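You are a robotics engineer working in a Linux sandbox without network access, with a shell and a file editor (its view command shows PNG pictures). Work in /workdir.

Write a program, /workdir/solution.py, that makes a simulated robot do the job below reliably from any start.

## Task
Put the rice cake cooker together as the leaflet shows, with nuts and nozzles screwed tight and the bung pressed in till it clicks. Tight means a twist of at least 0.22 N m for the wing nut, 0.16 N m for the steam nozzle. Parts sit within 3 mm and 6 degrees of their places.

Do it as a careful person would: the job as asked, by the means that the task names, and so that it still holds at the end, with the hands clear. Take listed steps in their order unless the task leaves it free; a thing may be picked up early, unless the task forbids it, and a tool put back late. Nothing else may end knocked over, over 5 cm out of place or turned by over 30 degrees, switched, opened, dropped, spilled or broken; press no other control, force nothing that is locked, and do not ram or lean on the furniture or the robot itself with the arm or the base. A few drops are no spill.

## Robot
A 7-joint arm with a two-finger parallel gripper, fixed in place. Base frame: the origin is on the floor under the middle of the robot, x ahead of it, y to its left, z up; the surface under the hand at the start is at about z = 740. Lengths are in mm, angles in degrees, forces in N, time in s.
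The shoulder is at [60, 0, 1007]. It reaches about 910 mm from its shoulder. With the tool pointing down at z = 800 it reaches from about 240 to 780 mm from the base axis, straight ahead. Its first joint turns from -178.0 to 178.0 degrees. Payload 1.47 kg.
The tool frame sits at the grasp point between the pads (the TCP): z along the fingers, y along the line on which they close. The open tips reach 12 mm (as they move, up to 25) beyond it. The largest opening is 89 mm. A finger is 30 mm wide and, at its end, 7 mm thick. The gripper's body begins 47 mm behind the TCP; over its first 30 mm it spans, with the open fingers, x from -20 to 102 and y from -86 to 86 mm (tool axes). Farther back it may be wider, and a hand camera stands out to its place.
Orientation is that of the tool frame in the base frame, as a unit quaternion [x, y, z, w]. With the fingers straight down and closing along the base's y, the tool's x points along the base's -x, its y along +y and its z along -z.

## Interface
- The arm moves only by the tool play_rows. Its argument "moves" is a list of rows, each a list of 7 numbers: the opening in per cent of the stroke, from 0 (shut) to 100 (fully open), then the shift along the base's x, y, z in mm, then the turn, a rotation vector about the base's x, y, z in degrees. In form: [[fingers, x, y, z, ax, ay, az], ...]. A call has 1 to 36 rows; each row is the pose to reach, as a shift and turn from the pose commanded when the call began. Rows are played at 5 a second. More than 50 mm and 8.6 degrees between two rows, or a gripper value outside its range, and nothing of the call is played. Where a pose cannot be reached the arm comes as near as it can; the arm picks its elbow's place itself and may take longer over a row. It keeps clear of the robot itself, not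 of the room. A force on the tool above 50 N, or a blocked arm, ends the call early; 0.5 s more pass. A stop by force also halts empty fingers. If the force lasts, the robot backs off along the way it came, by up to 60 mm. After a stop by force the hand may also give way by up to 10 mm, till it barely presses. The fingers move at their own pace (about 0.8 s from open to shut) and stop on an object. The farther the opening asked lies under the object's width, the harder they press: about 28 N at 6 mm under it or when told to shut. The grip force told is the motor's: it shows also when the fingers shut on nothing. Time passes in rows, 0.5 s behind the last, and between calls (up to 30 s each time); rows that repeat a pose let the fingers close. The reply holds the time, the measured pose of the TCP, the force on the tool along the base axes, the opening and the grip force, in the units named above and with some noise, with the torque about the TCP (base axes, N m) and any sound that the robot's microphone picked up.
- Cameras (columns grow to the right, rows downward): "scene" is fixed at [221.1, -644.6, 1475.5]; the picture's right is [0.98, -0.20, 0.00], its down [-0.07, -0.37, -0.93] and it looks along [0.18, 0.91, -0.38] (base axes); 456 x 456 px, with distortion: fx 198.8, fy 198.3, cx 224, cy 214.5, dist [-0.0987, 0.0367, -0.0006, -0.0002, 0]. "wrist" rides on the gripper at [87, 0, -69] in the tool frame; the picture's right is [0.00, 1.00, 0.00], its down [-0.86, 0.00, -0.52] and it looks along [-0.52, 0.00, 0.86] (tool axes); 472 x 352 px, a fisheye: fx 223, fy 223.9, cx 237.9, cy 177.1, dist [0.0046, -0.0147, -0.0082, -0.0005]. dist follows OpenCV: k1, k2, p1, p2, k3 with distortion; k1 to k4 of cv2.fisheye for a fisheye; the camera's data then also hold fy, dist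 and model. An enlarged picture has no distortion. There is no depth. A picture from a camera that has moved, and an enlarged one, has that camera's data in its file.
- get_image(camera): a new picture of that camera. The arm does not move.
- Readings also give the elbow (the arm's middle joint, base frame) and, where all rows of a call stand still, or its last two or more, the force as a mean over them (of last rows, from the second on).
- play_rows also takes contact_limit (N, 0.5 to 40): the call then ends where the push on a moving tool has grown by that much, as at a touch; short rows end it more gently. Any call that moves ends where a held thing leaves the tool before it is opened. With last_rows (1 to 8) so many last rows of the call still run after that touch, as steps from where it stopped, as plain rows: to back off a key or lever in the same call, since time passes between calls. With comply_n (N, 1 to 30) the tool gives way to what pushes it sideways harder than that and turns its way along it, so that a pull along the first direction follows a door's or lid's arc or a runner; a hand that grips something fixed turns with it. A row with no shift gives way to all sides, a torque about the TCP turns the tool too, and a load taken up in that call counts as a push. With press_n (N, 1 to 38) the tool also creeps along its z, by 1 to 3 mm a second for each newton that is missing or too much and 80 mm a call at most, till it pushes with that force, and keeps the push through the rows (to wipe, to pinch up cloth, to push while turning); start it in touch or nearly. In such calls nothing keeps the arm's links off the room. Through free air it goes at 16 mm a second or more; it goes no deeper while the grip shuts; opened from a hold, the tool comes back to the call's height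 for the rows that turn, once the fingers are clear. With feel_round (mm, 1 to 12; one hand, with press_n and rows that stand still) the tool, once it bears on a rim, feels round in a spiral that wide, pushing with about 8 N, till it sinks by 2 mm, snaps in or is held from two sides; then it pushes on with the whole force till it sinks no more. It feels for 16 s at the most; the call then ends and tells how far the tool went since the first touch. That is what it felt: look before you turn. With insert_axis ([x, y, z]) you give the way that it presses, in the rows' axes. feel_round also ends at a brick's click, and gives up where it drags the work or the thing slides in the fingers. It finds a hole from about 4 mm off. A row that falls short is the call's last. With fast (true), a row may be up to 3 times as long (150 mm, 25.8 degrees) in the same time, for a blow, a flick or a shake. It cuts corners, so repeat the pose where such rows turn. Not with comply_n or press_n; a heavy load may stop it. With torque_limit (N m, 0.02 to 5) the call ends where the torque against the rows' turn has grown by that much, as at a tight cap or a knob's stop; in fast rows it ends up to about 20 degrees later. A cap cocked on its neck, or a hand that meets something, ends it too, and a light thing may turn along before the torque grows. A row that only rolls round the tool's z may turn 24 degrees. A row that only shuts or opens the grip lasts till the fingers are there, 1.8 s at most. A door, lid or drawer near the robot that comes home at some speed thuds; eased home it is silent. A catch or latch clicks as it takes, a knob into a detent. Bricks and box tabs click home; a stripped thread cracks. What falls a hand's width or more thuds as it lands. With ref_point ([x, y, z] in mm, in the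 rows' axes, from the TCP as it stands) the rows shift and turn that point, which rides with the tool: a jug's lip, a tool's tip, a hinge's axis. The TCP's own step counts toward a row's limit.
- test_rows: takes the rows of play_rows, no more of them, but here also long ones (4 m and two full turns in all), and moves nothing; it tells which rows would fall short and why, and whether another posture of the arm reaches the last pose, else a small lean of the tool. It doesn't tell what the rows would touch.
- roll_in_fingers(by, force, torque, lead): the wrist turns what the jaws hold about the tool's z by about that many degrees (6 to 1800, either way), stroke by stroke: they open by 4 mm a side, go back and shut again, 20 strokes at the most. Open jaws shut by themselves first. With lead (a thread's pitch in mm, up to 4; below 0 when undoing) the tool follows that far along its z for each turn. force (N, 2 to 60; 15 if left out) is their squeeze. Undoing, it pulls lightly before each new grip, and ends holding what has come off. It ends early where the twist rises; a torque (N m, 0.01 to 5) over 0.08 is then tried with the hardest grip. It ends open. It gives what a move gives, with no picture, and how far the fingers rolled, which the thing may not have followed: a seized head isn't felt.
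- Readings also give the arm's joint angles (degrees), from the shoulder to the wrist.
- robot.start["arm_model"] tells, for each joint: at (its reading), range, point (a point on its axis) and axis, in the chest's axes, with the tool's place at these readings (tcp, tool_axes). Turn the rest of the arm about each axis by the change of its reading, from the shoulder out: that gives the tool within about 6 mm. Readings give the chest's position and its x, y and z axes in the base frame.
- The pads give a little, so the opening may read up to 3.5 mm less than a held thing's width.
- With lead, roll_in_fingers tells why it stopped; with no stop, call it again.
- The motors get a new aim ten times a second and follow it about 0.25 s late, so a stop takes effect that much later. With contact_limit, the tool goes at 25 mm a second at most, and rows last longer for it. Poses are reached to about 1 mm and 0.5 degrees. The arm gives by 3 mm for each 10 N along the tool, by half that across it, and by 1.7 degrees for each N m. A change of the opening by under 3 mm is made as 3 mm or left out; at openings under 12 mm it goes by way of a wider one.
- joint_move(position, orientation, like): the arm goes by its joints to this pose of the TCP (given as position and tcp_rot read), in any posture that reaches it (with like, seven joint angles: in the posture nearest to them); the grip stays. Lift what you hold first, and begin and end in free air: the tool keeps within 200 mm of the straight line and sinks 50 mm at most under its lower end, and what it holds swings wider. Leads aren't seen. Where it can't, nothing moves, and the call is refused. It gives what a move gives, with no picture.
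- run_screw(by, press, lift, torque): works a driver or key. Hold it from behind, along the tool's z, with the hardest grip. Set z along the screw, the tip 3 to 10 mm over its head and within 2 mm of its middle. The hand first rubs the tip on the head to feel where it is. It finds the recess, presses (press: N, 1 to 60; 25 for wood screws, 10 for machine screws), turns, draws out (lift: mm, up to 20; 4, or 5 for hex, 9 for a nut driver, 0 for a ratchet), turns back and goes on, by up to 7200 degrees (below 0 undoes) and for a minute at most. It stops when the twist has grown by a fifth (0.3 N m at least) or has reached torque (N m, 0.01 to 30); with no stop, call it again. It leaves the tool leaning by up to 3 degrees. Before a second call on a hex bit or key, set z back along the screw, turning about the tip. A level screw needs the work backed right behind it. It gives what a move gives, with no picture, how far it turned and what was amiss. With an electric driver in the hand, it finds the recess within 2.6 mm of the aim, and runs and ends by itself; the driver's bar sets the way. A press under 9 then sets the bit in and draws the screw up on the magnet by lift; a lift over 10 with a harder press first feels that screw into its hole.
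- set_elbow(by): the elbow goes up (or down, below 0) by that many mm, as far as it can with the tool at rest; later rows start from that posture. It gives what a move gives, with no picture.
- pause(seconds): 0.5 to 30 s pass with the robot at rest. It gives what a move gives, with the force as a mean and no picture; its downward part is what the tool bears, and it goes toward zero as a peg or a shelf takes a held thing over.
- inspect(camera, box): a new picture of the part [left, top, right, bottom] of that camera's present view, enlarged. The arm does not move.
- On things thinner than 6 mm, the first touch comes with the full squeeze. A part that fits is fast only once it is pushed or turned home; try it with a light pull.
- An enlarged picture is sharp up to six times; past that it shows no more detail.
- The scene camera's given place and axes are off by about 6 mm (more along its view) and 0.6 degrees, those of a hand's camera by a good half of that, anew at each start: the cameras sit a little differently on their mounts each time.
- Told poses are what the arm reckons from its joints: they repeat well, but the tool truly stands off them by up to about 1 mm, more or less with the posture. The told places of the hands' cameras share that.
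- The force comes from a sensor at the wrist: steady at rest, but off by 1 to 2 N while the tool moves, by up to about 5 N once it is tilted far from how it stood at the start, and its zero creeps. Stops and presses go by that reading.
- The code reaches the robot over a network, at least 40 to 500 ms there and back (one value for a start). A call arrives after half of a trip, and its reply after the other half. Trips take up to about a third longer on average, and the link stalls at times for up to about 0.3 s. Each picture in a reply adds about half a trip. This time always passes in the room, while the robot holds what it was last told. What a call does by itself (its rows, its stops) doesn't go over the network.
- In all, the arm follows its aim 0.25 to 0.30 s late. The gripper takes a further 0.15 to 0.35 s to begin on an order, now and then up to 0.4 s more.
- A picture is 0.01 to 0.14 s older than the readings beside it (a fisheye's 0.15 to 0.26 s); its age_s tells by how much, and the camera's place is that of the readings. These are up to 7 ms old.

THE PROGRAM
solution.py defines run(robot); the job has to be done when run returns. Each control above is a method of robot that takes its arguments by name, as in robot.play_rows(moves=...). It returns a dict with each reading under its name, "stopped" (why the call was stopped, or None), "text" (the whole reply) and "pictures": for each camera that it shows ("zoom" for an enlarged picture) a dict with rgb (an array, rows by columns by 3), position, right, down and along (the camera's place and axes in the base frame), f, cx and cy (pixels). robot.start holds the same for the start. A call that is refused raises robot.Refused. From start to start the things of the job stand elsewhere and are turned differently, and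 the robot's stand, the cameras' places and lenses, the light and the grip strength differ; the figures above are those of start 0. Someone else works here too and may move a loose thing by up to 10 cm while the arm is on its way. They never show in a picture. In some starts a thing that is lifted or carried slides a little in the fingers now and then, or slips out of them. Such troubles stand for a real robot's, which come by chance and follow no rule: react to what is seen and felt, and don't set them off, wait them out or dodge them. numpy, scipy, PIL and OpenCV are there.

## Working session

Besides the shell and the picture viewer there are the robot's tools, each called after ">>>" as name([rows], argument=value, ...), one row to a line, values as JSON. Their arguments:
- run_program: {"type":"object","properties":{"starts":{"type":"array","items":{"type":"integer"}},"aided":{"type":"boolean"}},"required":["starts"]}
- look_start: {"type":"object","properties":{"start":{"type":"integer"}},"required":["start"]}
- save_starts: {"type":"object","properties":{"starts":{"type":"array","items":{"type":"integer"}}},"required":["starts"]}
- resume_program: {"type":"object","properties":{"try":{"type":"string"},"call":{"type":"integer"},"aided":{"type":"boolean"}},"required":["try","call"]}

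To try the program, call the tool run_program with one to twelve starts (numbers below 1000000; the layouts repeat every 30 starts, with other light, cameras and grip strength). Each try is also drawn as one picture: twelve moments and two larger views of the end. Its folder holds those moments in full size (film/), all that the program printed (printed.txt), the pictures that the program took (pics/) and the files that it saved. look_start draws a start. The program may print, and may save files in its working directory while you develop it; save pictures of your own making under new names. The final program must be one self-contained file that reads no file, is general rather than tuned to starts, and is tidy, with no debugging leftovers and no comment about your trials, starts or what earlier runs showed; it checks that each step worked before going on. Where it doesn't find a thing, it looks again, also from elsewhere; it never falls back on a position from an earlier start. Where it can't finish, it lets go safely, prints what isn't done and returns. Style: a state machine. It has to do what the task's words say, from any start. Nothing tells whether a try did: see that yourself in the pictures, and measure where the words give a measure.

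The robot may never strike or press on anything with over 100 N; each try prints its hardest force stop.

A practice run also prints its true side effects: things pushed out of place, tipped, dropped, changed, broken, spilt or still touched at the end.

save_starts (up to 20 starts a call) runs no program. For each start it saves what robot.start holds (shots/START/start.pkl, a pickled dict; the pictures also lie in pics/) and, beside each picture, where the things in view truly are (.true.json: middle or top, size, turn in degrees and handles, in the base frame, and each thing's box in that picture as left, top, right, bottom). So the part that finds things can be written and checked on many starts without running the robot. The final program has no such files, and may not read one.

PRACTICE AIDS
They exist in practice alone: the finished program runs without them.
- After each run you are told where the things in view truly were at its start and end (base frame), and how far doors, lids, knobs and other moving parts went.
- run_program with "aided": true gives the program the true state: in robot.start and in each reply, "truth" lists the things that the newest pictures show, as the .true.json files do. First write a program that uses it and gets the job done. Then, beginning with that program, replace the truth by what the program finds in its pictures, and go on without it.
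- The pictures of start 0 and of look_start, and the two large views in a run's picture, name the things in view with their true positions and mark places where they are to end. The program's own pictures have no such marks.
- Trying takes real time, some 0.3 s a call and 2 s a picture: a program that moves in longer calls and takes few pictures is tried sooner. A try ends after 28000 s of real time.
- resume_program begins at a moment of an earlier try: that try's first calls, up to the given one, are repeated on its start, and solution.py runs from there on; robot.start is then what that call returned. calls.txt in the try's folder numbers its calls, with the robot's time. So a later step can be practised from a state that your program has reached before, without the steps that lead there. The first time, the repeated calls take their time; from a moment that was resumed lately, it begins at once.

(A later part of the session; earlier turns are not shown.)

```bash
cd /workdir; cat src/d_arm.py src/e_plan.py
```

```text
# ---------------------------------------------------------------- the arm

class Arm:
    """The robot's controls in terms of poses. It raises Trouble when a move is stopped or a held part is lost.

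    pose is the measured pose of the tool, aim the commanded one, from which the rows count.
    """

    def __init__(self, robot):
        self.robot, self.kinematics, self.lens = robot, Kinematics(robot.start), Lens(robot.start)
        self.asked, self.held_width, self.aim = STROKE, None, np.eye(4)
        self.read(robot.start)

    def read(self, reply):
        self.reply, self.opening, self.joints = reply, reply["gripper_width"], np.array(reply["joint angles"], float)
        self.pose = shift(reply["position"])
        self.pose[:3, :3] = Rotation.from_quat(reply["tcp_rot"]).as_matrix()
        self.force = np.array(reply.get("mean force") or reply["contact_force"], float)
        self.twist = reply["moment"][2]
        stopped = reply.get("stopped")
        if stopped or not alike(self.pose, self.aim, 2.5 + max(0, np.linalg.norm(self.force) - 3), 1.5):
            self.aim = self.pose
        if self.held_width and (self.opening < min(self.held_width / 2, 10) or "left the tool" in str(stopped)):
            self.held_width = None
            raise Trouble("the part slipped out of the fingers")
        return stopped

    def row(self, offset=(0, 0, 0), rotation=(0, 0, 0), opening=None):
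        opening = self.asked if opening is None else opening
        return [float(value) for value in (min(100, 100 * opening / STROKE), *offset, *rotation)]

    def play(self, rows, **options):
        """Plays the rows and returns why they were stopped, if they were."""
        reply = self.robot.play_rows(moves=rows, **options)
        self.aim = shift(rows[-1][1:4]) @ turn_about(place_of(self.aim), rows[-1][4:]) @ self.aim
        return self.read(reply)

    def row_at(self, pose):
        return self.row(place_of(pose) - place_of(self.aim), rotation_between(self.aim, pose))

    def rows_to(self, goal, pace):
        offset, rotation = place_of(goal) - place_of(self.aim), rotation_between(self.aim, goal)
        count = min(36, int(max(np.linalg.norm(offset) / pace, np.linalg.norm(rotation) / 7.5)) + 1)
        return [self.row(offset * share, rotation * share) for share in np.arange(1, count + 1) / count]

    def arrive(self, goal, stopped):
        if stopped or not alike(self.pose, goal, 8, 4):
            raise Trouble(f"the arm was stopped: {stopped or 'it fell short'}")

    def move(self, goal, pace=25):
        """Goes through free air in a straight line."""
        stopped = self.play(self.rows_to(goal, pace))
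        if not stopped and not alike(self.pose, goal, 2.5, 1.5):
            stopped = self.play(self.rows_to(goal, pace))
        self.arrive(goal, stopped)

    def feel(self, goal, force=4, pace=3):
        """Shifts slowly toward the goal and returns whether something was touched on the way."""
        start, way = self.aim, unit(place_of(goal) - place_of(self.aim))
        touched = bool(self.play(self.rows_to(goal, pace), contact_limit=force))
        if touched:
            self.aim = shift(way * (way @ (place_of(self.pose) - place_of(start)))) @ start
        return touched

    def follow(self, stops):
        """Goes at a walking pace, by rows, along the way that the joints take through the stops."""
        poses = [self.kinematics.forward(step)[0] for a, b in zip(stops, stops[1:]) for step in joint_steps(a, b, 0.4)]
        way = [self.aim]
        for pose, after in zip(poses, poses[1:]):
            if not alike(way[-1], after, 24, 7.5):
                way.append(pose)
        way = way[1:] + poses[-1:]
        for piece in (way[k:k + 20] for k in range(0, len(way), 20)):
            self.arrive(piece[-1], self.play([self.row_at(pose) for pose in piece]))
        if abs(self.joints[2]) > 20:
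            self.read(self.robot.set_elbow(by=200))

    def swing(self, start, end):
        """Goes briskly from one set of joint angles to another. What the robot refuses is halved, and at last done by rows."""
        goal = self.kinematics.forward(end)[0]
        try:
            reply = self.robot.joint_move(position=place_of(goal).tolist(), like=end.tolist(),
                                          orientation=Rotation.from_matrix(goal[:3, :3]).as_quat().tolist())
        except self.robot.Refused:
            if np.abs(end - start).max() < 30:
                return self.follow([start, end])
            self.swing(start, (start + end) / 2)
            return self.swing((start + end) / 2, end)
        self.aim = goal
        self.arrive(goal, self.read(reply))

    def open(self, opening):
        self.asked, self.held_width = min(opening, STROKE), None
        self.play([self.row()])

    def shut(self, least, most):
        """Grips, and raises Trouble unless the fingers stopped between these widths."""
        for self.asked in (least - 3, 0) if least > 30 else (0,):
            self.play([self.row()] * 2)
            if not least < self.opening < most:
                raise Trouble(f"the fingers closed to {self.opening:.0f} mm")
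        self.held_width = self.opening

    def screw(self, centre, angle, pitch, **options):
        """Turns clockwise round the upright line through centre, and sinks with the thread."""
        angles = np.linspace(0, angle, int(np.ceil(abs(angle) / 20)) + 1)[1:]
        point = place_of(self.aim)
        return self.play([self.row(apply(turn_about(centre, Z, -step), point) - point - Z * pitch * step / 360, -Z * step)
                          for step in angles], **options)

    def wind_back(self):
        """Lets go of the wings, turns back by half a turn and grips again."""
        width, self.held_width = self.held_width, None
        back = [self.row(rotation=Z * angle, opening=46) for angle in (*np.linspace(0, 180, 9), 180)]
        self.play(back + [self.row(rotation=Z * 180)])
        if not width / 2 < self.opening < width + 2.5:
            raise Trouble("the fingers missed the wings")
        self.held_width = width

    def picture(self, points=None):
        """An enlarged picture of these points, or of the whole view, taken at rest."""
        self.read(self.robot.pause(seconds=0.5))
        box = self.lens.box(self.pose, points)
        return Picture(self.robot.inspect(camera="wrist", box=box)["pictures"]["zoom"], self.lens, self.opening)


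def joint_steps(start, end, step=6):
    return np.linspace(start, end, int(np.abs(end - start).max() / step) + 2)


# ---------------------------------------------------------------- what is where, and where the arm can go

class Seat:
    """Where a part belongs in the drum's frame, and the part once it is there."""

    def __init__(self, kind, x, y, z):
        self.kind, self.place, self.thing = kind, np.array([x, y, z], float), None
        self.done, self.tight, self.reseats = False, False, 0


class Scene:
    """The loose parts, the drum with its seats in the leaflet's order, the leaflet and the table."""

    def __init__(self, kinematics):
        self.kinematics = kinematics
        self.loose, self.drum, self.leaflet, self.top = [], None, None, None
        self.seats = [Seat(PLATE, 0, 0, 5), Seat(RING, 0, 0, 100), Seat(LID, 0, 0, 108),
                      *(Seat(NUT, *at, 112) for at in STUDS), *(Seat(NOZZLE, *at, 131) for at in SPIGOTS),
                      Seat(BUNG, *FILLER, 88), *(Seat(TUBE, *at, 145) for at in SPIGOTS)]

    @property
    def cooker(self):
        return [self.drum] * (self.drum is not None) + [seat.thing for seat in self.seats if seat.thing]

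    @property
    def card(self):
        return [self.leaflet] * (self.leaflet is not None)

    def next_seat(self):
        """The first seat that isn't done, or None. Both nuts go on before either is tightened."""
        seats = [seat for seat in self.seats if not seat.done]
        if seats and seats[0].kind is NUT:
            return min((seat for seat in seats if seat.kind is NUT), key=lambda seat: (seat.thing is not None, seat.tight))
        return seats[0] if seats else None

    def missing(self):
        """How many parts of each kind are not on the cooker."""
        return {kind: sum(seat.kind is kind and not seat.thing for seat in self.seats) for kind in SEARCH_ORDER}

    def move_cooker(self, move):
        for thing in self.cooker:
            thing.pose = move @ thing.pose

    def seat_pose(self, seat, spin=0.0):
        return self.drum.pose @ shift(seat.place) @ turn(Z, spin)

    def things(self, but=()):
        return [thing for thing in self.cooker + self.loose if thing not in but]

    def backdrop(self, but=()):
        """All that is not bare table in a picture, but for these things."""
        return self.things(but) + [Floor(self.top)] + self.card

    def room(self, but=()):
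        return Room(self, self.things(but))


class Room:
    """A fixed set of obstacles against which poses and ways of the arm are tried."""
    COLUMN = (*SHOULDER[:2], 75, 0, 1100)

    def __init__(self, scene, things):
        self.leaflet, self.kinematics = scene.leaflet, scene.kinematics
        self.posts = np.vstack([self.COLUMN, *(thing.posts() for thing in things)])

    def distances(self, points, skip=0):
        low, high, posts = points.min(0) - 120, points.max(0) + 120, self.posts[skip:]
        posts = posts[(posts[:, 4] > low[2]) & ((posts[:, :2] + posts[:, 2:3] > low[:2]) &
                                                (posts[:, :2] - posts[:, 2:3] < high[:2])).all(1)]
        aside = np.hypot(points[:, :1] - posts[:, 0], points[:, 1:2] - posts[:, 1]) - posts[:, 2]
        gaps = np.maximum(aside, points[:, 2:] - posts[:, 4]).min(axis=1, initial=120)
        return gaps if self.leaflet is None else np.minimum(gaps, self.leaflet.distances(points) - 12)

    def gap(self, tool, opening, load=None):
        """The least distance from the hand, and from points that ride with it, to any obstacle."""
        hand = hand_points(opening)
        points = apply(tool, hand if load is None else np.vstack([hand, load]))
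        return min(self.distances(points).min(), apply(tool, hand[hand[:, 2] < -40])[:, 2].min() - TABLE)

    def arm_gap(self, joints):
        """The same for the forearm, which bulges to one side, and the wrist."""
        tool, points, axes = self.kinematics.forward(joints)
        forearm = np.linspace(points[3], points[5], 6)
        centres = np.vstack([forearm, forearm[3:] - 45 * axes[5], apply(tool, [Z * -170, Z * -205, Z * -240])])
        return min(self.distances(centres, skip=1).min(), centres[:, 2].min() - TABLE) - 52

    def gap_along(self, poses, opening, load=None):
        """The least gap on straight lines through the poses; below 0 if one of them is out of reach."""
        gap = min(self.gap(shift((place_of(b) - place_of(a)) * share) @ a, opening, load)
                  for a, b in zip(poses, poses[1:] + poses[-1:]) for share in (0, 0.5))
        for pose in (poses[0], poses[-1]) if gap > 0 else ():
            joints = self.kinematics.solve_safely(pose)
            gap = -1 if joints is None else min(gap, self.arm_gap(joints))
        return gap

    def route(self, joints, goal, opening, load=None):
        """Joint angles to pass on a free way from these ones to the goal, as low as there is one."""
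        start, end = self.kinematics.forward(joints)[0], self.kinematics.solve(goal)
        if end is None:
            raise Trouble("a pose is out of reach")

        def gap(step):
            tool = self.kinematics.forward(step)[0]
            lowest = apply(tool, np.vstack([Z * 25] if load is None else [Z * 25, load]))[:, 2].min()
            return min(self.gap(tool, opening, load), self.arm_gap(step), lowest - TABLE)

        def raised(pose, height):
            outward = heading(azimuth_of(place_of(pose))) * np.sign(400 - flat(place_of(pose) - SHOULDER))
            options = (self.kinematics.solve(shift(Z * height + outward * aside) @ pose) for aside in range(0, 240, 20))
            return list(itertools.islice((option for option in options if option is not None), 1 if height else 0))

        def legs(a, b):
            """Splits a swing that bulges far from the straight line."""
            ends = [place_of(self.kinematics.forward(step)[0]) for step in (a, (a + b) / 2, b)]
            bulge = ends[1] - (ends[0] + ends[2]) / 2
            straight = np.linalg.norm(bulge) < 150 and ends[1][2] > min(ends[0][2], ends[2][2]) - 25
            return [b] if straight else legs(a, (a + b) / 2) + legs((a + b) / 2, b)

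        wanted, best = min(25, gap(joints) - 1, gap(end) - 1), (-np.inf, None)
        for up, down in sorted(itertools.product((0, 40, 90, 160, 240), repeat=2), key=sum):
            stops = [joints, *raised(start, up), *raised(goal, down), end]
            least = min(gap(step) for a, b in zip(stops, stops[1:]) for step in joint_steps(a, b))
            best = max(best, (least, stops), key=first)
            if least >= wanted:
                break
        if best[0] < min(wanted, 5):
            raise Trouble("there is no free way for the arm")
        return [joints] + [stop for a, b in zip(best[1], best[1][1:]) for stop in legs(a, b)]


# ---------------------------------------------------------------- grasps

# For an upright part: the width between the pads, the opening on the way in, the height of the fingers' ends.
GRIPS = {PLATE: (19.5, 44, 73), RING: (15.3, 30, 1.5), LID: (21.6, 40, 12), NUT: (3.9, 24, 12.5),
         NOZZLE: (26, 37, 4), BUNG: (25.5, 40, 15), TUBE: (30, 46, 80)}
# For a lying part: pairs of points for the pads, as (across, along) its axis. The first pair lies straight across.
HOLDS = {NUT: [((-19.7, 15.7), (19.7, 15.7)), ((-8.5, 0), (17, 22.5)), ((8.5, 0), (-17, 22.5))],
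         NOZZLE: [((-13, 7), (13, 7)), ((0, -1), (0, 40))], BUNG: [((-13, 19.5), (13, 19.5)), ((0, 0), (0, 30))],
         TUBE: [((-15, 90), (15, 90)), ((-15.5, 55), (15.5, 55))]}
# For standing it up from a tilt: the tool's leans, each with how far beyond that hold the fingers' lowest point goes.
STAND_UP = {NUT: {90: [(-12, 9), (0, 4.5)], 119: [(-26, 6), (-12, 9)]}, NOZZLE: {101: [(-18, 19), (-10, 19)]},
            BUNG: {64: [(0, 4.5)], 90: [(-18, 10.5)]}, TUBE: {90: [(-18, 14)]}}
LEANS = (0, 12, -12, 24, -24, 36, 44)


class Grasp:
    """A way to hold a part: the tool's pose in the part's frame, the widths, and how the hand comes in."""

    def __init__(self, thing, tool, width, opening, cost=0.0):
        self.kind, self.on_part = thing.kind, inverse(thing.pose) @ tool
        self.width, self.opening, self.cost, self.slanted = width, opening, cost, False
        self.widths = max(width - 4, width / 2), width + 2.5

    @property
    def load(self):
        return apply(inverse(self.on_part), self.kind.points)

    def follow(self, thing, seen):
        """Goes along with the part's shift and turn on the table, but not with its roll."""
        move = shift(seen.middle - thing.middle) @ turn_about(thing.middle, Z, seen.yaw - thing.yaw)
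        self.on_part = inverse(seen.pose) @ move @ thing.pose @ self.on_part

    def way_in(self, tool):
        """The hover, a pose with the fingers just over the part, and the tool's pose itself."""
        ends = apply(tool, hand_points(self.opening))[:, 2].min()
        near = shift(Z * (apply(tool, self.load)[:, 2].max() + 8 - ends)) @ tool
        return [near @ shift(Z * -55) if self.slanted else shift(Z * 55) @ near, near, tool]


def pinch(point, camera_side, lean, width, inset=None):
    """The tool's pose with its fingers' ends down to point. A lean over 0 raises the camera.

    The plumb line through point crosses the ends inset mm from their lower corner.
    """
    inset = 15 - 10 * min(1, abs(lean) / 20) if inset is None else inset
    pad = np.array([-np.sign(lean) * (15 - inset), 0, finger_reach(width)])
    return tool_pose(point + Z * inset * abs(np.sin(np.radians(lean))), camera_side, lean, camera_side) @ shift(-pad)


def upright_grasps(thing, leans):
    width, opening, height = GRIPS[thing.kind]
    outward = azimuth_of(thing.middle)
    sides = thing.yaw + np.array([0, 180]) if thing.kind is NUT else outward + np.arange(0, 360, 15)
    for side, lean in itertools.product(sides + 90 * (thing.kind is NUT), leans):
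        for wall in (-90, 90) if thing.kind is RING else (0,):
            point = place_of(thing.pose) + Z * height + (heading(side + wall) * 77.5 if wall else 0)
            cost = abs(lean) / 2 + (lean < 0) * 3 + abs(wrap(side - outward)) / 60
            if thing.kind is LID:
                cost += abs(wrap(side - thing.yaw, 180)) / 15
            yield Grasp(thing, pinch(point, side, lean, width), width, opening, cost)


def lying_holds(thing, pairs):
    """For each pair of points on a lying part: the spot under their middle, the bearing across them, and their distance."""
    poses = [thing.pose] + [thing.pose @ turn_about(TUBE.middle, Y, 180)] * (thing.kind is TUBE)
    for pose, pair in itertools.product(poses, np.array(pairs)):
        (across, along), (run, rise) = pair.mean(0), np.subtract(*pair[::-1])
        if thing.tilt < 170:
            tops = [bearing(pose[:3, 2])]
        else:
            tops = thing.yaw + np.arange(0, 360, thing.kind.period or 45) if not rise else []
        for top in tops:
            spot = apply(pose, Z * along) * (1, 1, 0) + heading(top - 90) * across + Z * (TABLE + 0.5)
            yield spot, top + bearing((run, rise)), float(np.hypot(run, rise))


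def stand_up_grasps(thing):
    """Grasps from over the upper end of a lying part, after which a lean of the tool stands it up."""
    ways = STAND_UP[thing.kind][min(STAND_UP[thing.kind], key=lambda tilt: abs(tilt - thing.tilt))]
    ways = [way for way in ways if way[0] == 0 or not thing.rolled]
    for spot, side, width in lying_holds(thing, HOLDS[thing.kind][:1]):
        for rank, (lean, beyond) in enumerate(ways):
            yield Grasp(thing, pinch(spot + heading(side) * beyond, side, lean, width, 0), width, width + 12, 4 * rank)


def shifting_grasps(thing):
    """Grasps that only serve to carry a part to another place on the table; skew jaws turn it as they shut."""
    if thing.tilt < 45:
        yield from upright_grasps(thing, LEANS)
        return
    for rank, (spot, side, width) in enumerate(lying_holds(thing, HOLDS[thing.kind])):
        for flip, lean, skew in itertools.product((0, 180), LEANS, (0, 18, -18, 36, -36)):
            awkward = bool(rank) != bool(thing.rolled and lean)
            grasp = Grasp(thing, pinch(spot, side + flip + skew, lean, width), width, round(width + 12 + abs(skew) / 2),
                          abs(lean) / 8 + 5 * awkward + 10 * bool(skew) + abs(skew) / 4)
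            grasp.widths = 12, grasp.opening - 3
            yield grasp


def feasible(scene, thing, grasps):
    """Those of the grasps that can be made, the best first."""
    room, found = scene.room([thing]), []
    needed = min(3, room.distances(apply(thing.pose, thing.kind.points)).min() - 1)
    for grasp in sorted(grasps, key=lambda grasp: grasp.cost):
        if len(found) > 5 and grasp.cost - 8 > found[5].cost:
            break
        tool = thing.pose @ grasp.on_part
        for grasp.slanted in (True, False) if tool[2, 2] > -0.99 else (False,):
            way = grasp.way_in(tool)
            gap = room.gap_along(way, grasp.opening)
            if gap > 3 and min(room.distances(apply(pose, grasp.load)).min() for pose in way) > needed:
                grasp.cost -= min(gap, 24) / 3
                found.append(grasp)
                break
    return sorted(found, key=lambda grasp: grasp.cost)


# ---------------------------------------------------------------- plans

class Plan:
    """A part to take and where it goes: to its seat with a spin, or by a goal of the tool to a rest on the table."""

    def __init__(self, thing, grasp, spin=None, goal=None, rest=None):
        self.thing, self.grasp, self.spin, self.goal, self.rest = thing, grasp, spin, goal, rest


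# How high over its seat a part's foot is clear of what it goes on.
ENTRY = {PLATE: 114, RING: 19, LID: 11, NUT: 7, NOZZLE: 7, BUNG: 11, TUBE: 26}


def seat_way(scene, seat, grasp, spin):
    """The hover over a seat, a pose just short of entering, and the tool's pose with the part seated."""
    tool = scene.seat_pose(seat, spin) @ grasp.on_part
    hovers = [shift(Z * (ENTRY[seat.kind] + height)) @ tool for height in (45, 30, 18, 8)]
    reachable = [pose for pose in hovers if scene.kinematics.solve_safely(pose) is not None]
    return [(reachable + hovers)[0], shift(Z * (ENTRY[seat.kind] + 4)) @ tool, tool]


def seat_spin(scene, seat, thing, grasp):
    """How to turn the part on its seat so that the hand has room to work, or None."""
    room = scene.room([thing, *(other for other in scene.cooker if other.kind not in (NUT, BUNG, TUBE))])
    outward = azimuth_of(place_of(scene.seat_pose(seat))) - scene.drum.yaw
    camera_side = bearing(grasp.on_part[:3, 0])
    if seat.kind is LID:
        sides = [camera_side, camera_side + 180]
    elif seat.kind in (NUT, NOZZLE):
        sides = [outward + 90]
    else:
        sides = outward + np.arange(0, 360, 30) if seat.kind in (PLATE, RING) else [0, 180]
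    for side in sorted(sides, key=lambda side: abs(wrap(side - outward))):
        way = seat_way(scene, seat, grasp, side - camera_side)
        if room.gap_along(way, grasp.opening) > 3 and min(room.distances(apply(pose, grasp.load)).min() for pose in way[:2]) > 0:
            return side - camera_side
    return None


def ready(scene, thing):
    """Whether the part could be taken for its next step from where it rests."""
    return bool(feasible(scene, thing, upright_grasps(thing, (0,)) if thing.tilt < 45 else stand_up_grasps(thing)))


def free_spots(scene, thing, room):
    """Places on bare table for the thing: roomy, near it, and where it would stay in reach if it fell, first."""
    border = cv2.distanceTransform(scene.top, cv2.DIST_L2, 5) * TABLE_GRID.cell
    size, found = np.linalg.norm(thing.kind.points[:, :2], axis=1).max(), []
    for azimuth, radius in itertools.product(range(-WIDEST_AZIMUTH, WIDEST_AZIMUTH, 3), range(380, 690, 25)):
        spot = polar(azimuth, radius, TABLE)
        column, row = np.round(TABLE_GRID.cells(spot)).astype(int)
        gap = room.distances(spot[None])[0] - size if border[row, column] > size + 60 else 0
        if gap > (45 if size < 30 else 8):
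            past_cooker = min(flat(point - scene.drum.middle) for point in np.linspace(thing.middle, spot, 8)[1:])
            safety = min(border[row, column], 800 - radius, 200) + min(past_cooker, 180)
            found.append((min(gap, 90) + safety / 2 - flat(spot - thing.middle) / 8, spot))
    return [spot for _, spot in sorted(found, key=first, reverse=True)]


def set_down(scene, thing, grasp, stand_up=False, away_from=None):
    """A plan that sets the thing down on free table, ready for its next step, or None."""
    room, held = scene.room([thing]), thing.pose @ grasp.on_part
    middle, before = apply(inverse(grasp.on_part), thing.kind.middle), thing.pose
    for spot in free_spots(scene, thing, room):
        if flat(spot - thing.middle) < 60 and not stand_up or away_from is not None and flat(spot - away_from.middle) < 180:
            continue
        outward = azimuth_of(spot)
        if stand_up:
            tools = [tool_pose(spot, outward, 72 if thing.kind is TUBE else 62, outward)]
        else:
            tools = [turn(Z, outward + side - bearing(held[:3, 0])) @ held for side in (0, 50, -50, 100, -100, 150, -150)]
        for tool in tools:
            lowest = apply(tool, np.vstack([grasp.load, hand_points(grasp.width)]))[:, 2].min()
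            tool = shift((spot - apply(tool, middle)) * (1, 1, 0) + Z * (TABLE - lowest)) @ tool
            if room.gap_along([shift(Z * 80) @ tool, tool], grasp.opening + 4) < (6 if stand_up else 12):
                continue
            rest = tool @ inverse(grasp.on_part)
            thing.pose = rest = thing.kind.resting(place_of(rest), bearing(rest[:3, 1]) - 90) if stand_up else rest
            good = ready(scene, thing)
            thing.pose = before
            if good:
                return Plan(thing, grasp, goal=tool, rest=rest)
    return None


def transfers(scene, things, away_from=None):
    """Plans that stand one of the things up, and then plans that shift one."""
    for stand_up, thing in itertools.product((True, False), things):
        if thing.tilt > 45 or not stand_up:
            for grasp in feasible(scene, thing, stand_up_grasps(thing) if stand_up else shifting_grasps(thing))[:3]:
                plan = set_down(scene, thing, grasp, stand_up, away_from)
                if plan:
                    yield plan


def plans(scene, seat):
    """All ways on toward filling the seat, the most direct first; the last ones clear neighbours away."""
    things = [thing for thing in scene.loose if thing.kind is seat.kind]
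    leans = (0,) if seat.kind in (NUT, NOZZLE, BUNG) else LEANS if seat.kind is LID else LEANS[:5]
    for lean, thing in itertools.product(leans, things):
        for grasp in feasible(scene, thing, upright_grasps(thing, [lean]))[:4] if thing.tilt < 45 else ():
            spin = seat_spin(scene, seat, thing, grasp)
            if spin is not None:
                yield Plan(thing, grasp, spin)
    yield from transfers(scene, things)
    pairs = [(thing, other) for thing in things for other in scene.loose
             if other is not thing and other.kind.radius < 60 and flat(other.middle - thing.middle) < 170]

    def merit(pair):
        scene.loose.remove(pair[1])
        freed = bool(feasible(scene, pair[0], shifting_grasps(pair[0])))
        scene.loose.append(pair[1])
        return not freed, flat(pair[1].middle - pair[0].middle)

    for thing, other in sorted(pairs, key=merit):
        yield from transfers(scene, [other], thing)


def pull_needed(scene):
    """The shift of the cooker that brings all its seats within reach of the upright tool."""
    farthest = max(flat(place_of(scene.seat_pose(seat)) - SHOULDER) for seat in scene.seats)
    return heading(azimuth_of(scene.drum.middle)) * (697 - farthest) * (farthest > 704)


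def view_pose(scene, target, side, lean=0, distance=230):
    """A pose from which the camera looks at the target from that side of the outward way, or None."""
    room, outward = scene.room(), azimuth_of(target)
    for farther, more in sorted(itertools.product((0, 40, 80, 120), (0, 10, 20, 30, -10)), key=lambda pair: pair[0] + 3 * abs(pair[1])):
        pose = tool_pose(target, outward + side, lean + more, outward) @ shift(-CAMERA_PLACE - (distance + farther) * CAMERA_AXIS)
        if room.gap_along([pose], 40) > 30:
            return pose
    return None
```

```bash
cd /workdir; cat src/f_job.py
```

```text
# ---------------------------------------------------------------- the job

# The heights over its seat between which a part's foot may first meet what it goes on.
TOUCH = {PLATE: (-7, 9), RING: (-3, 6), LID: (-4, 4), NUT: (3, 14), NOZZLE: (1, 13), BUNG: (5, 17), TUBE: (-6, 5)}
# The parts that are only laid on, and by how much shift and turn they may seem to be off their seats.
LAID_ON = {PLATE: (3, 3), RING: (1.6, 2), LID: (2.2, 2), TUBE: (3.5, 4)}
NUT_TWIST, NOZZLE_TWIST = 0.33, 0.25
PITCH = {NUT: 1.25, NOZZLE: 1.5}
LOW_CARRY = 32
MOST_TROUBLES, MOST_PLANS = 8, 40


class Job:
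    """The state machine. Each state is a method that returns the next one, or None at the end."""

    def __init__(self, robot):
        self.arm = Arm(robot)
        self.scene = Scene(self.arm.kinematics)
        self.seat = self.plan = self.held = None
        self.pictures, self.doubtful, self.way_out = [], [], []
        self.calibrated, self.surveys, self.sweeps = False, 0, 0
        self.troubles = self.plans = self.passed_over = self.tries = 0

    def run(self, state):
        while state:
            try:
                state = state()
            except (Trouble, self.arm.robot.Refused) as trouble:
                print(f"Trouble in {state.__name__}: {trouble}")
                self.troubles += 1
                if self.troubles > MOST_TROUBLES:
                    state = self.give_up
                else:
                    state = self.survey if state == self.recover and not self.held else self.recover

    # ---- helpers

    def travel(self, goal):
        """Goes round all obstacles to the goal, gently if something is held."""
        load, self.way_out = self.plan.grasp.load if self.held else None, []
        stops = self.scene.room([self.held]).route(self.arm.joints, goal, round(self.arm.opening), load)
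        if self.held:
            return self.arm.follow(stops)
        for start, end in zip(stops, stops[1:]):
            self.arm.swing(start, end)

    def roomy(self, pose):
        """Whether the hand and what it holds are well clear of all things at that pose."""
        return self.scene.room([self.held]).gap(pose, round(self.arm.opening), self.plan.grasp.load) > 25

    def rise(self, height):
        """Lifts the hand straight up, as far as the reach allows."""
        for share in (1, 0.6, 0.35, 0.2):
            goal = shift(Z * height * share) @ self.arm.aim
            if self.arm.kinematics.solve_safely(goal, self.arm.joints) is not None:
                return self.arm.move(goal)

    def back_out(self):
        """Leaves a tight place along the way that led in."""
        for pose in self.way_out:
            if pose[2, 3] > self.arm.pose[2, 3] + 2:
                self.arm.move(pose, pace=18)

    def view_cooker(self, views):
        drum, pictures = self.scene.drum, []
        tall = any(thing.kind is TUBE for thing in self.scene.cooker)
        for side, lean in views:
            pose = view_pose(self.scene, apply(drum.pose, Z * (185 if tall else 105)), side, lean, 280 if tall or abs(side) > 90 else 230)
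            if pose is not None:
                self.travel(pose)
                pictures.append(self.arm.picture(np.vstack([circle(apply(drum.pose, Z * 105), 135, 16),
                                                            *(thing.solids()[0] for thing in self.scene.cooker)])))
        if not pictures:
            raise Trouble("there is no view of the cooker")
        return pictures

    def fit_cooker(self, pictures, reaches=(6, 4, 2.5, 1.5, 1)):
        """Corrects the cooker's pose and returns the share of its edges that were found."""
        others = [thing for thing in self.scene.loose if thing is not self.held]
        if self.held and self.held.kind is not RING:
            others.append(self.in_hand())
        return fit_edges(pictures, self.scene.cooker, others, ON_TABLE, reaches, self.scene.drum.pose.copy(),
                         calibrate=not self.calibrated)[0]

    def fit_turned_cooker(self, pictures):
        """Fits the cooker from several clockwise turns round the present seat, as tightening may drag it along."""
        scene, fits = self.scene, []
        pivot, before = place_of(scene.seat_pose(self.seat)), scene.drum.pose
        for angle in range(0, -25, -4) if self.seat.kind in PITCH else [0]:
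            scene.move_cooker(turn_about(pivot, Z, angle) @ before @ inverse(scene.drum.pose))
            fits.append((self.fit_cooker(pictures), scene.drum.pose))
        share, pose = max(fits, key=first)
        scene.move_cooker(pose @ inverse(scene.drum.pose))
        return share

    def sweep(self):
        """Pictures of the whole table, from other places each time."""
        radius, pictures = (480, 420, 530)[self.surveys % 3], []
        azimuths = np.linspace(-WIDEST_AZIMUTH, WIDEST_AZIMUTH, 7 + self.surveys % 2)
        nearest = np.argmin(np.abs(azimuths - azimuth_of(place_of(self.arm.pose))))
        self.surveys += 1
        self.arm.open(STROKE)
        for half in (azimuths[nearest:], azimuths[:nearest][::-1]):
            for azimuth in half:
                self.travel(tool_pose(polar(azimuth, radius, 1126), azimuth, 31, azimuth))
                pictures.append(self.arm.picture())
                if pictures[-1].tones["wood"].mean() < 0.2:
                    break
        return pictures

    def find_cooker(self, pictures):
        """Finds the cooker by its topmost disc, then fits it in close views, at first with the camera's mount."""
        scene = self.scene
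        discs = [thing for thing in scene.cooker if thing.kind in (RING, LID)]
        kind, foot = (discs[-1].kind, discs[-1].pose[2, 3]) if discs else (DRUM, TABLE)
        score, point = find_disc(pictures, kind, foot, [], scene.top)
        if not self.calibrated:
            if score < 0.5:
                raise Trouble("the drum is not in view")
            scene.drum = Thing(DRUM, DRUM.resting(point))
        elif score > 0.6 and flat(point - scene.drum.middle) > 10:
            scene.move_cooker(shift(point - place_of(scene.drum.pose)))
        self.arm.open(20)
        close = self.view_cooker([(0, 31), (80, 0), (-80, 0), (150, 0)])
        for reaches in ((14, 9, 6), (6, 4, 2.5, 1.5, 1)):
            match_yaw(close, scene.cooker)
            share = self.fit_cooker(close + best_views(pictures, scene.drum.middle + Z * 40, [], 3), reaches)
        if share < 0.42:
            if not self.calibrated:
                self.arm.lens.mount = np.zeros(6)
            raise Trouble("the cooker's edges are not where they should be")
        self.calibrated = True

    def close_look(self, thing, reach):
        """The part as it is seen from here, or None if it is not about there."""
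        size = thing.kind.radius + reach + 6
        picture = self.arm.picture(np.vstack([circle(thing.middle + Z * z, size, 12) for z in (-10, 10)]))
        share, seen = recognise([picture], thing, reach, self.scene.backdrop([thing]))
        return seen if share > (0.55 if thing.kind.radius < 50 else 0.3) else None

    def refind(self, thing, grasp):
        """Corrects a part's pose from close by, and returns whether the grasp still suits it."""
        seen = self.close_look(thing, 16)
        if not seen:
            raise Trouble(f"the {thing.kind.name} is not where it was")
        same = flat(seen.middle - thing.middle) < 7 and abs(wrap(seen.yaw - thing.yaw)) < 12 and abs(seen.tilt - thing.tilt) < 10
        grasp.follow(thing, seen)
        thing.pose = seen.pose
        return same and self.scene.room([thing]).gap_along(grasp.way_in(thing.pose @ grasp.on_part), grasp.opening) > 0.5

    def in_hand(self):
        return Thing(self.plan.grasp.kind, self.arm.pose @ inverse(self.plan.grasp.on_part))

    def look_in_hand(self):
        """Corrects the grasp for what a big part has slid in the fingers."""
        picture = self.arm.picture(np.vstack(self.in_hand().solids()))
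        share, seen = fit_held(picture, self.in_hand())
        if share > 0.4:
            self.plan.grasp.on_part = inverse(seen.pose) @ self.arm.pose

    def foot_height(self):
        """How far the held part's foot is over its seat."""
        return self.in_hand().pose[2, 3] - self.scene.seat_pose(self.seat)[2, 3]

    def mount(self):
        """Notes that the held part is now on the cooker."""
        self.seat.thing, self.held, self.way_out = self.held, None, []
        self.scene.loose.remove(self.seat.thing)
        self.note_spin()

    def unmount(self):
        self.scene.loose.append(self.seat.thing)
        self.seat.thing, self.seat.done = None, False

    def tick_off(self):
        self.seat.done, self.troubles, self.plans = True, 0, 0

    def note_spin(self):
        spin = self.plan.spin if self.seat.kind is LID else self.in_hand().yaw - self.scene.drum.yaw
        self.seat.thing.pose = self.scene.seat_pose(self.seat, spin)

    def take(self, near, tool, grasp):
        """Feels its way down and grips. For a grip right over the table, the table itself is felt for."""
        open_gap, shut_gap = (apply(tool, hand_points(width))[:, 2].min() - TABLE for width in (grasp.opening, grasp.width))
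        deeper = open_gap * (shut_gap < 1)
        self.arm.move(near)
        if self.arm.feel(shift(Z * -(deeper + 2 * bool(deeper))) @ tool, force=3):
            if self.arm.pose[2, 3] > tool[2, 3] - deeper + 3:
                raise Trouble("the fingers met something on the way down")
            self.arm.move(shift(Z * (open_gap - shut_gap + 0.3)) @ self.arm.aim)
        self.arm.shut(*grasp.widths)

    def let_go(self):
        self.arm.open(self.plan.grasp.opening)
        self.rise(60)

    def put_down(self, goal):
        """Sets the held part on the table at that pose of the tool and lifts the open hand."""
        low, high = shift(Z * LOW_CARRY) @ goal, shift(Z * 80) @ goal
        self.travel(low if self.roomy(low) else high)
        self.way_out = [high]
        self.arm.move(shift(Z * 22) @ goal)
        if not self.arm.feel(shift(Z * -12) @ goal, force=3):
            raise Trouble("the table was not felt")
        self.arm.open(self.plan.grasp.opening + 4)
        self.held.pose, self.held = self.plan.rest, None
        self.back_out()

    # ---- states: finding things

    def survey(self):
        """Looks over the whole table and finds the cooker afresh."""
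        scene, self.sweeps = self.scene, 1
        self.pictures = self.sweep()
        scene.top = table_top(self.pictures)
        scene.leaflet = find_leaflet(self.pictures) or scene.leaflet
        self.find_cooker(self.pictures)
        return self.take_stock

    def take_stock(self):
        scene = self.scene
        scene.top = table_top(self.pictures)
        scene.leaflet = find_leaflet(self.pictures) or scene.leaflet
        scene.loose, self.doubtful = find_loose(self.pictures, scene.missing(), scene.cooker + scene.card, scene.top)
        return self.look_closer

    def look_closer(self):
        """Looks from close by at the candidates that the survey left in doubt."""
        scene = self.scene
        while self.doubtful:
            guess = self.doubtful.pop(0)
            count = scene.missing()[guess.kind]
            poses = (view_pose(scene, guess.middle, side, 10, 130 + 2 * guess.kind.radius) for side in (0, 70, -70, 140, -140))
            for pose in itertools.islice((pose for pose in poses if pose is not None), 2):
                if is_new(guess, scene.loose, count):
                    self.travel(pose)
                    seen = self.close_look(guess, 25)
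                    if seen and is_new(seen, scene.loose, count):
                        scene.loose.append(seen)
                        break
        if len(scene.loose) < sum(scene.missing().values()) and self.sweeps < 2:
            self.pictures += self.sweep()
            self.sweeps += 1
            return self.take_stock
        return self.choose

    def check(self):
        """Looks at the cooker as it now stands, and at the part that was laid on it last."""
        scene, thing = self.scene, self.seat.thing
        self.arm.open(20)
        pictures = self.view_cooker([(60, 0), (-60, 0)])
        if self.fit_turned_cooker(pictures) < 0.42:
            raise Trouble("the cooker's edges are not where they should be")
        if thing and thing.kind in LAID_ON and not self.seat.done:
            share, seen = fit_seated(pictures, thing, scene.things([thing, scene.drum]))
            if share < 0.4:
                self.unmount()
                raise Trouble(f"the {thing.kind.name} is not on its seat")
            if not alike(seen.pose, thing.pose, *LAID_ON[thing.kind]) and self.seat.reseats < 3:
                thing.pose = seen.pose
                return self.reseat
            self.tick_off()
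        return self.choose

    def choose(self):
        """Takes the first seat that isn't done, and the next move toward it."""
        scene = self.scene
        self.seat = scene.next_seat()
        self.plans += 1
        if self.seat is None:
            return self.finish
        if self.plans > MOST_PLANS:
            return self.give_up
        if self.seat.thing:
            return self.check if self.seat.kind in LAID_ON else self.regrip
        pull = pull_needed(scene)
        if self.seat.kind is NUT and pull.any():
            in_the_way = [thing for thing in scene.loose if flat(thing.middle - scene.drum.middle - pull) < 165]
            self.plan = next(transfers(scene, in_the_way, scene.drum), None)
            return self.pick if self.plan else self.pull
        if not any(thing.kind is self.seat.kind for thing in scene.loose):
            raise Trouble(f"no {self.seat.kind.name} was found")
        options = list(itertools.islice(plans(scene, self.seat), 1 + self.passed_over))
        if not options:
            raise Trouble(f"there is no way to take the {self.seat.kind.name}")
        self.plan = options[-1]
        return self.pick

    # ---- states: moving parts

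    def pick(self):
        """Comes in over the part, looks at it twice on the way, grips it and lifts it."""
        thing, grasp = self.plan.thing, self.plan.grasp
        self.arm.open(grasp.opening)
        self.travel(grasp.way_in(thing.pose @ grasp.on_part)[0])
        self.way_out = [self.arm.aim]
        if not self.refind(thing, grasp):
            return self.choose
        self.arm.move(grasp.way_in(thing.pose @ grasp.on_part)[1])
        if not self.refind(thing, grasp):
            self.back_out()
            return self.choose
        hover, near, tool = grasp.way_in(thing.pose @ grasp.on_part)
        self.way_out = [near, hover]
        self.take(near, tool, grasp)
        self.held, self.passed_over, low = thing, 0, shift(Z * LOW_CARRY) @ tool
        if self.roomy(low):
            self.way_out = [low]
        self.back_out()
        return self.transfer if self.plan.goal is not None else self.carry

    def transfer(self):
        self.put_down(self.plan.goal)
        return self.choose

    def carry(self):
        """Brings the part over its seat, and looks where the cooker is if the part leaves it in view."""
        scene, self.tries = self.scene, 0
        self.travel(seat_way(scene, self.seat, self.plan.grasp, self.plan.spin)[0])
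        self.way_out = [self.arm.aim]
        if self.held.kind not in (PLATE, LID):
            picture = self.arm.picture(circle(apply(scene.drum.pose, Z * 110), 125, 16))
            if self.fit_cooker([picture], (4, 2.5, 1.5, 1)) < 0.3:
                raise Trouble("the cooker is not where it was")
        return self.insert

    def insert(self):
        """Lowers the part until it is felt; each further try is a little to one side."""
        kind = self.seat.kind
        low, high = TOUCH[kind]
        step = 1 if kind is LID else 2
        offsets = [0 * Z, 0 * Z, *circle(0 * Z, step, 5), *circle(0 * Z, 2 * step, 7)]
        if self.tries == len(offsets):
            raise Trouble(f"the {kind.name} does not go onto its seat")
        if kind.radius > 50:
            self.look_in_hand()
        _, near, tool = (shift(offsets[self.tries]) @ pose for pose in seat_way(self.scene, self.seat, self.plan.grasp, self.plan.spin))
        self.tries += 1
        self.arm.move(shift(Z * 4) @ near)
        if self.arm.feel(shift(Z * low) @ tool, force=3, pace=2) and self.foot_height() < high:
            return {NUT: self.start_thread, NOZZLE: self.start_thread, BUNG: self.press}.get(kind, self.release)
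        self.arm.move(shift(Z * 4) @ near)
        return self.insert

    def release(self):
        self.mount()
        self.let_go()
        return self.check

    def reseat(self):
        """Lifts a part that sits askew off its seat, to put it on again."""
        thing, grasp = self.seat.thing, self.plan.grasp
        self.seat.reseats += 1
        grasp.on_part = shift(Z * 3 * (thing.kind is RING)) @ grasp.on_part
        tool = thing.pose @ grasp.on_part
        self.arm.open(grasp.opening)
        self.travel(tool @ shift(Z * -60))
        self.way_out = [tool @ shift(Z * -(ENTRY[thing.kind] + 10))]
        self.take(tool @ shift(Z * -35), tool, grasp)
        self.unmount()
        self.held, self.tries = thing, 0
        self.back_out()
        return self.insert

    def pull(self):
        """Draws the cooker nearer by the middle of its lid."""
        scene = self.scene
        lid = next(thing for thing in scene.cooker if thing.kind is LID)
        grasp = min(upright_grasps(lid, [0]), key=lambda grasp: grasp.cost)
        self.plan, pull = Plan(lid, grasp), pull_needed(scene)
        hover, near, tool = grasp.way_in(lid.pose @ grasp.on_part)
        self.arm.open(grasp.opening)
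        self.travel(hover)
        self.take(near, tool, grasp)
        start = place_of(self.arm.pose)
        self.arm.feel(shift(pull) @ self.arm.aim, force=20)
        scene.move_cooker(shift((place_of(self.arm.pose) - start) * (1, 1, 0)))
        self.let_go()
        return self.check

    # ---- states: fastening

    def start_thread(self):
        """Gives the first half turn, and tries by a light pull whether the thread has taken."""
        arm = self.arm
        arm.screw(place_of(arm.aim @ inverse(self.plan.grasp.on_part)), 180, PITCH[self.seat.kind], torque_limit=0.1)
        turned_on = arm.aim
        if not arm.feel(shift(Z * 4) @ turned_on, force=2.5, pace=0.4):
            arm.move(shift(Z * 6) @ arm.aim)
            arm.screw(place_of(arm.aim), -170, 0)
            return self.insert
        self.mount()
        arm.move(turned_on)
        return self.run_nut if self.seat.kind is NUT else self.roll_nozzle

    def regrip(self):
        """Takes hold of a part that is on the cooker but not yet fast."""
        thing = self.seat.thing
        outward = azimuth_of(thing.middle)
        grasp = min(upright_grasps(thing, [0]), key=lambda grasp: abs(wrap(
            bearing((thing.pose @ grasp.on_part)[:3, 0]) - (outward + 60 if thing.kind is NUT else self.scene.drum.yaw),
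            360 if thing.kind is NUT else 180)) + grasp.cost)
        self.plan = Plan(thing, grasp)
        tool = thing.pose @ grasp.on_part
        self.arm.open(grasp.opening)
        self.travel(shift(Z * 20) @ tool)
        self.take(shift(Z * 20) @ tool, tool, grasp)
        return {NUT: self.tighten_nut if self.seat.tight else self.run_nut, NOZZLE: self.roll_nozzle, BUNG: self.press}[thing.kind]

    def run_nut(self):
        """Runs the nut down by half turns. The first nut stays slack, so that it cannot lever the lid up."""
        nuts = [seat for seat in self.scene.seats if seat.kind is NUT]
        alone = not all(seat.thing for seat in nuts)
        for _ in range(9 if alone else 16):
            if self.arm.joints[6] > -20:
                self.arm.wind_back()
            if self.arm.screw(place_of(self.arm.aim), 180, PITCH[NUT], torque_limit=0.1):
                break
        else:
            if not alone:
                raise Trouble("the wing nut turns and turns")
        if not alone:
            return self.tighten_nut
        self.note_spin()
        self.let_go()
        return self.check

    def tighten_nut(self):
        """Turns on in small steps. Tightening one nut can ease the other, so the first one gets a second round."""
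        twists = []
        while len(twists) < 120:
            if self.arm.joints[6] > 160:
                self.arm.wind_back()
            self.arm.screw(place_of(self.arm.aim), 3, PITCH[NUT])
            twists.append(self.arm.twist)
            if twists[-1] > NUT_TWIST or len(twists) > 3 and min(twists[-4:]) > 0.26:
                break
        else:
            raise Trouble("the wing nut does not get tight")
        self.note_spin()
        self.let_go()
        if any(seat.tight for seat in self.scene.seats if seat is not self.seat):
            self.tick_off()
        self.seat.tight = True
        return self.check

    def roll_nozzle(self):
        arm = self.arm
        arm.held_width = None
        arm.read(arm.robot.roll_in_fingers(by=400, force=60, torque=NOZZLE_TWIST, lead=PITCH[NOZZLE]))
        for _ in range(2):
            stopped = arm.read(arm.robot.roll_in_fingers(by=1440, force=60, torque=NOZZLE_TWIST, lead=PITCH[NOZZLE]))
            if stopped and "torque asked" in stopped:
                break
        else:
            raise Trouble("the steam nozzle does not get tight")
        self.let_go()
        self.tick_off()
        return self.check

    def press(self):
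        """Presses the bung in, harder and harder, until it clicks."""
        arm = self.arm
        for force in (8, 14, 18, 21, 24, 27, 30):
            arm.play([arm.row()] * 8, press_n=force, comply_n=2)
            if arm.reply.get("heard"):
                break
        heard = arm.reply.get("heard")
        arm.play([arm.row()] * 8, press_n=2)
        if self.held:
            self.mount()
        self.let_go()
        if not heard:
            raise Trouble("the bung did not click")
        self.tick_off()
        return self.check

    # ---- states: ending and mending

    def recover(self):
        """Puts down what is held, clears the hand and looks again."""
        self.passed_over = self.troubles // 2
        if self.held and self.arm.held_width:
            self.back_out()
            thing, grasp = self.held, self.plan.grasp
            self.plan = set_down(self.scene, thing, grasp) or Plan(thing, grasp, goal=thing.pose @ grasp.on_part, rest=thing.pose)
            self.put_down(self.plan.goal)
            return self.survey
        self.held = None
        self.arm.open(max(self.arm.opening + 8, self.plan.grasp.opening if self.plan else 0))
        if self.way_out:
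            self.back_out()
        else:
            self.rise(70)
        return self.survey

    def give_up(self):
        try:
            self.recover()
        except (Trouble, self.arm.robot.Refused) as trouble:
            print(f"The hand could not be cleared: {trouble}")
        print("Not done:", ", ".join(seat.kind.name for seat in self.scene.seats if not seat.done))

    def finish(self):
        print("The cooker is together.")


def run(robot):
    job = Job(robot)
    job.run(job.survey)
```

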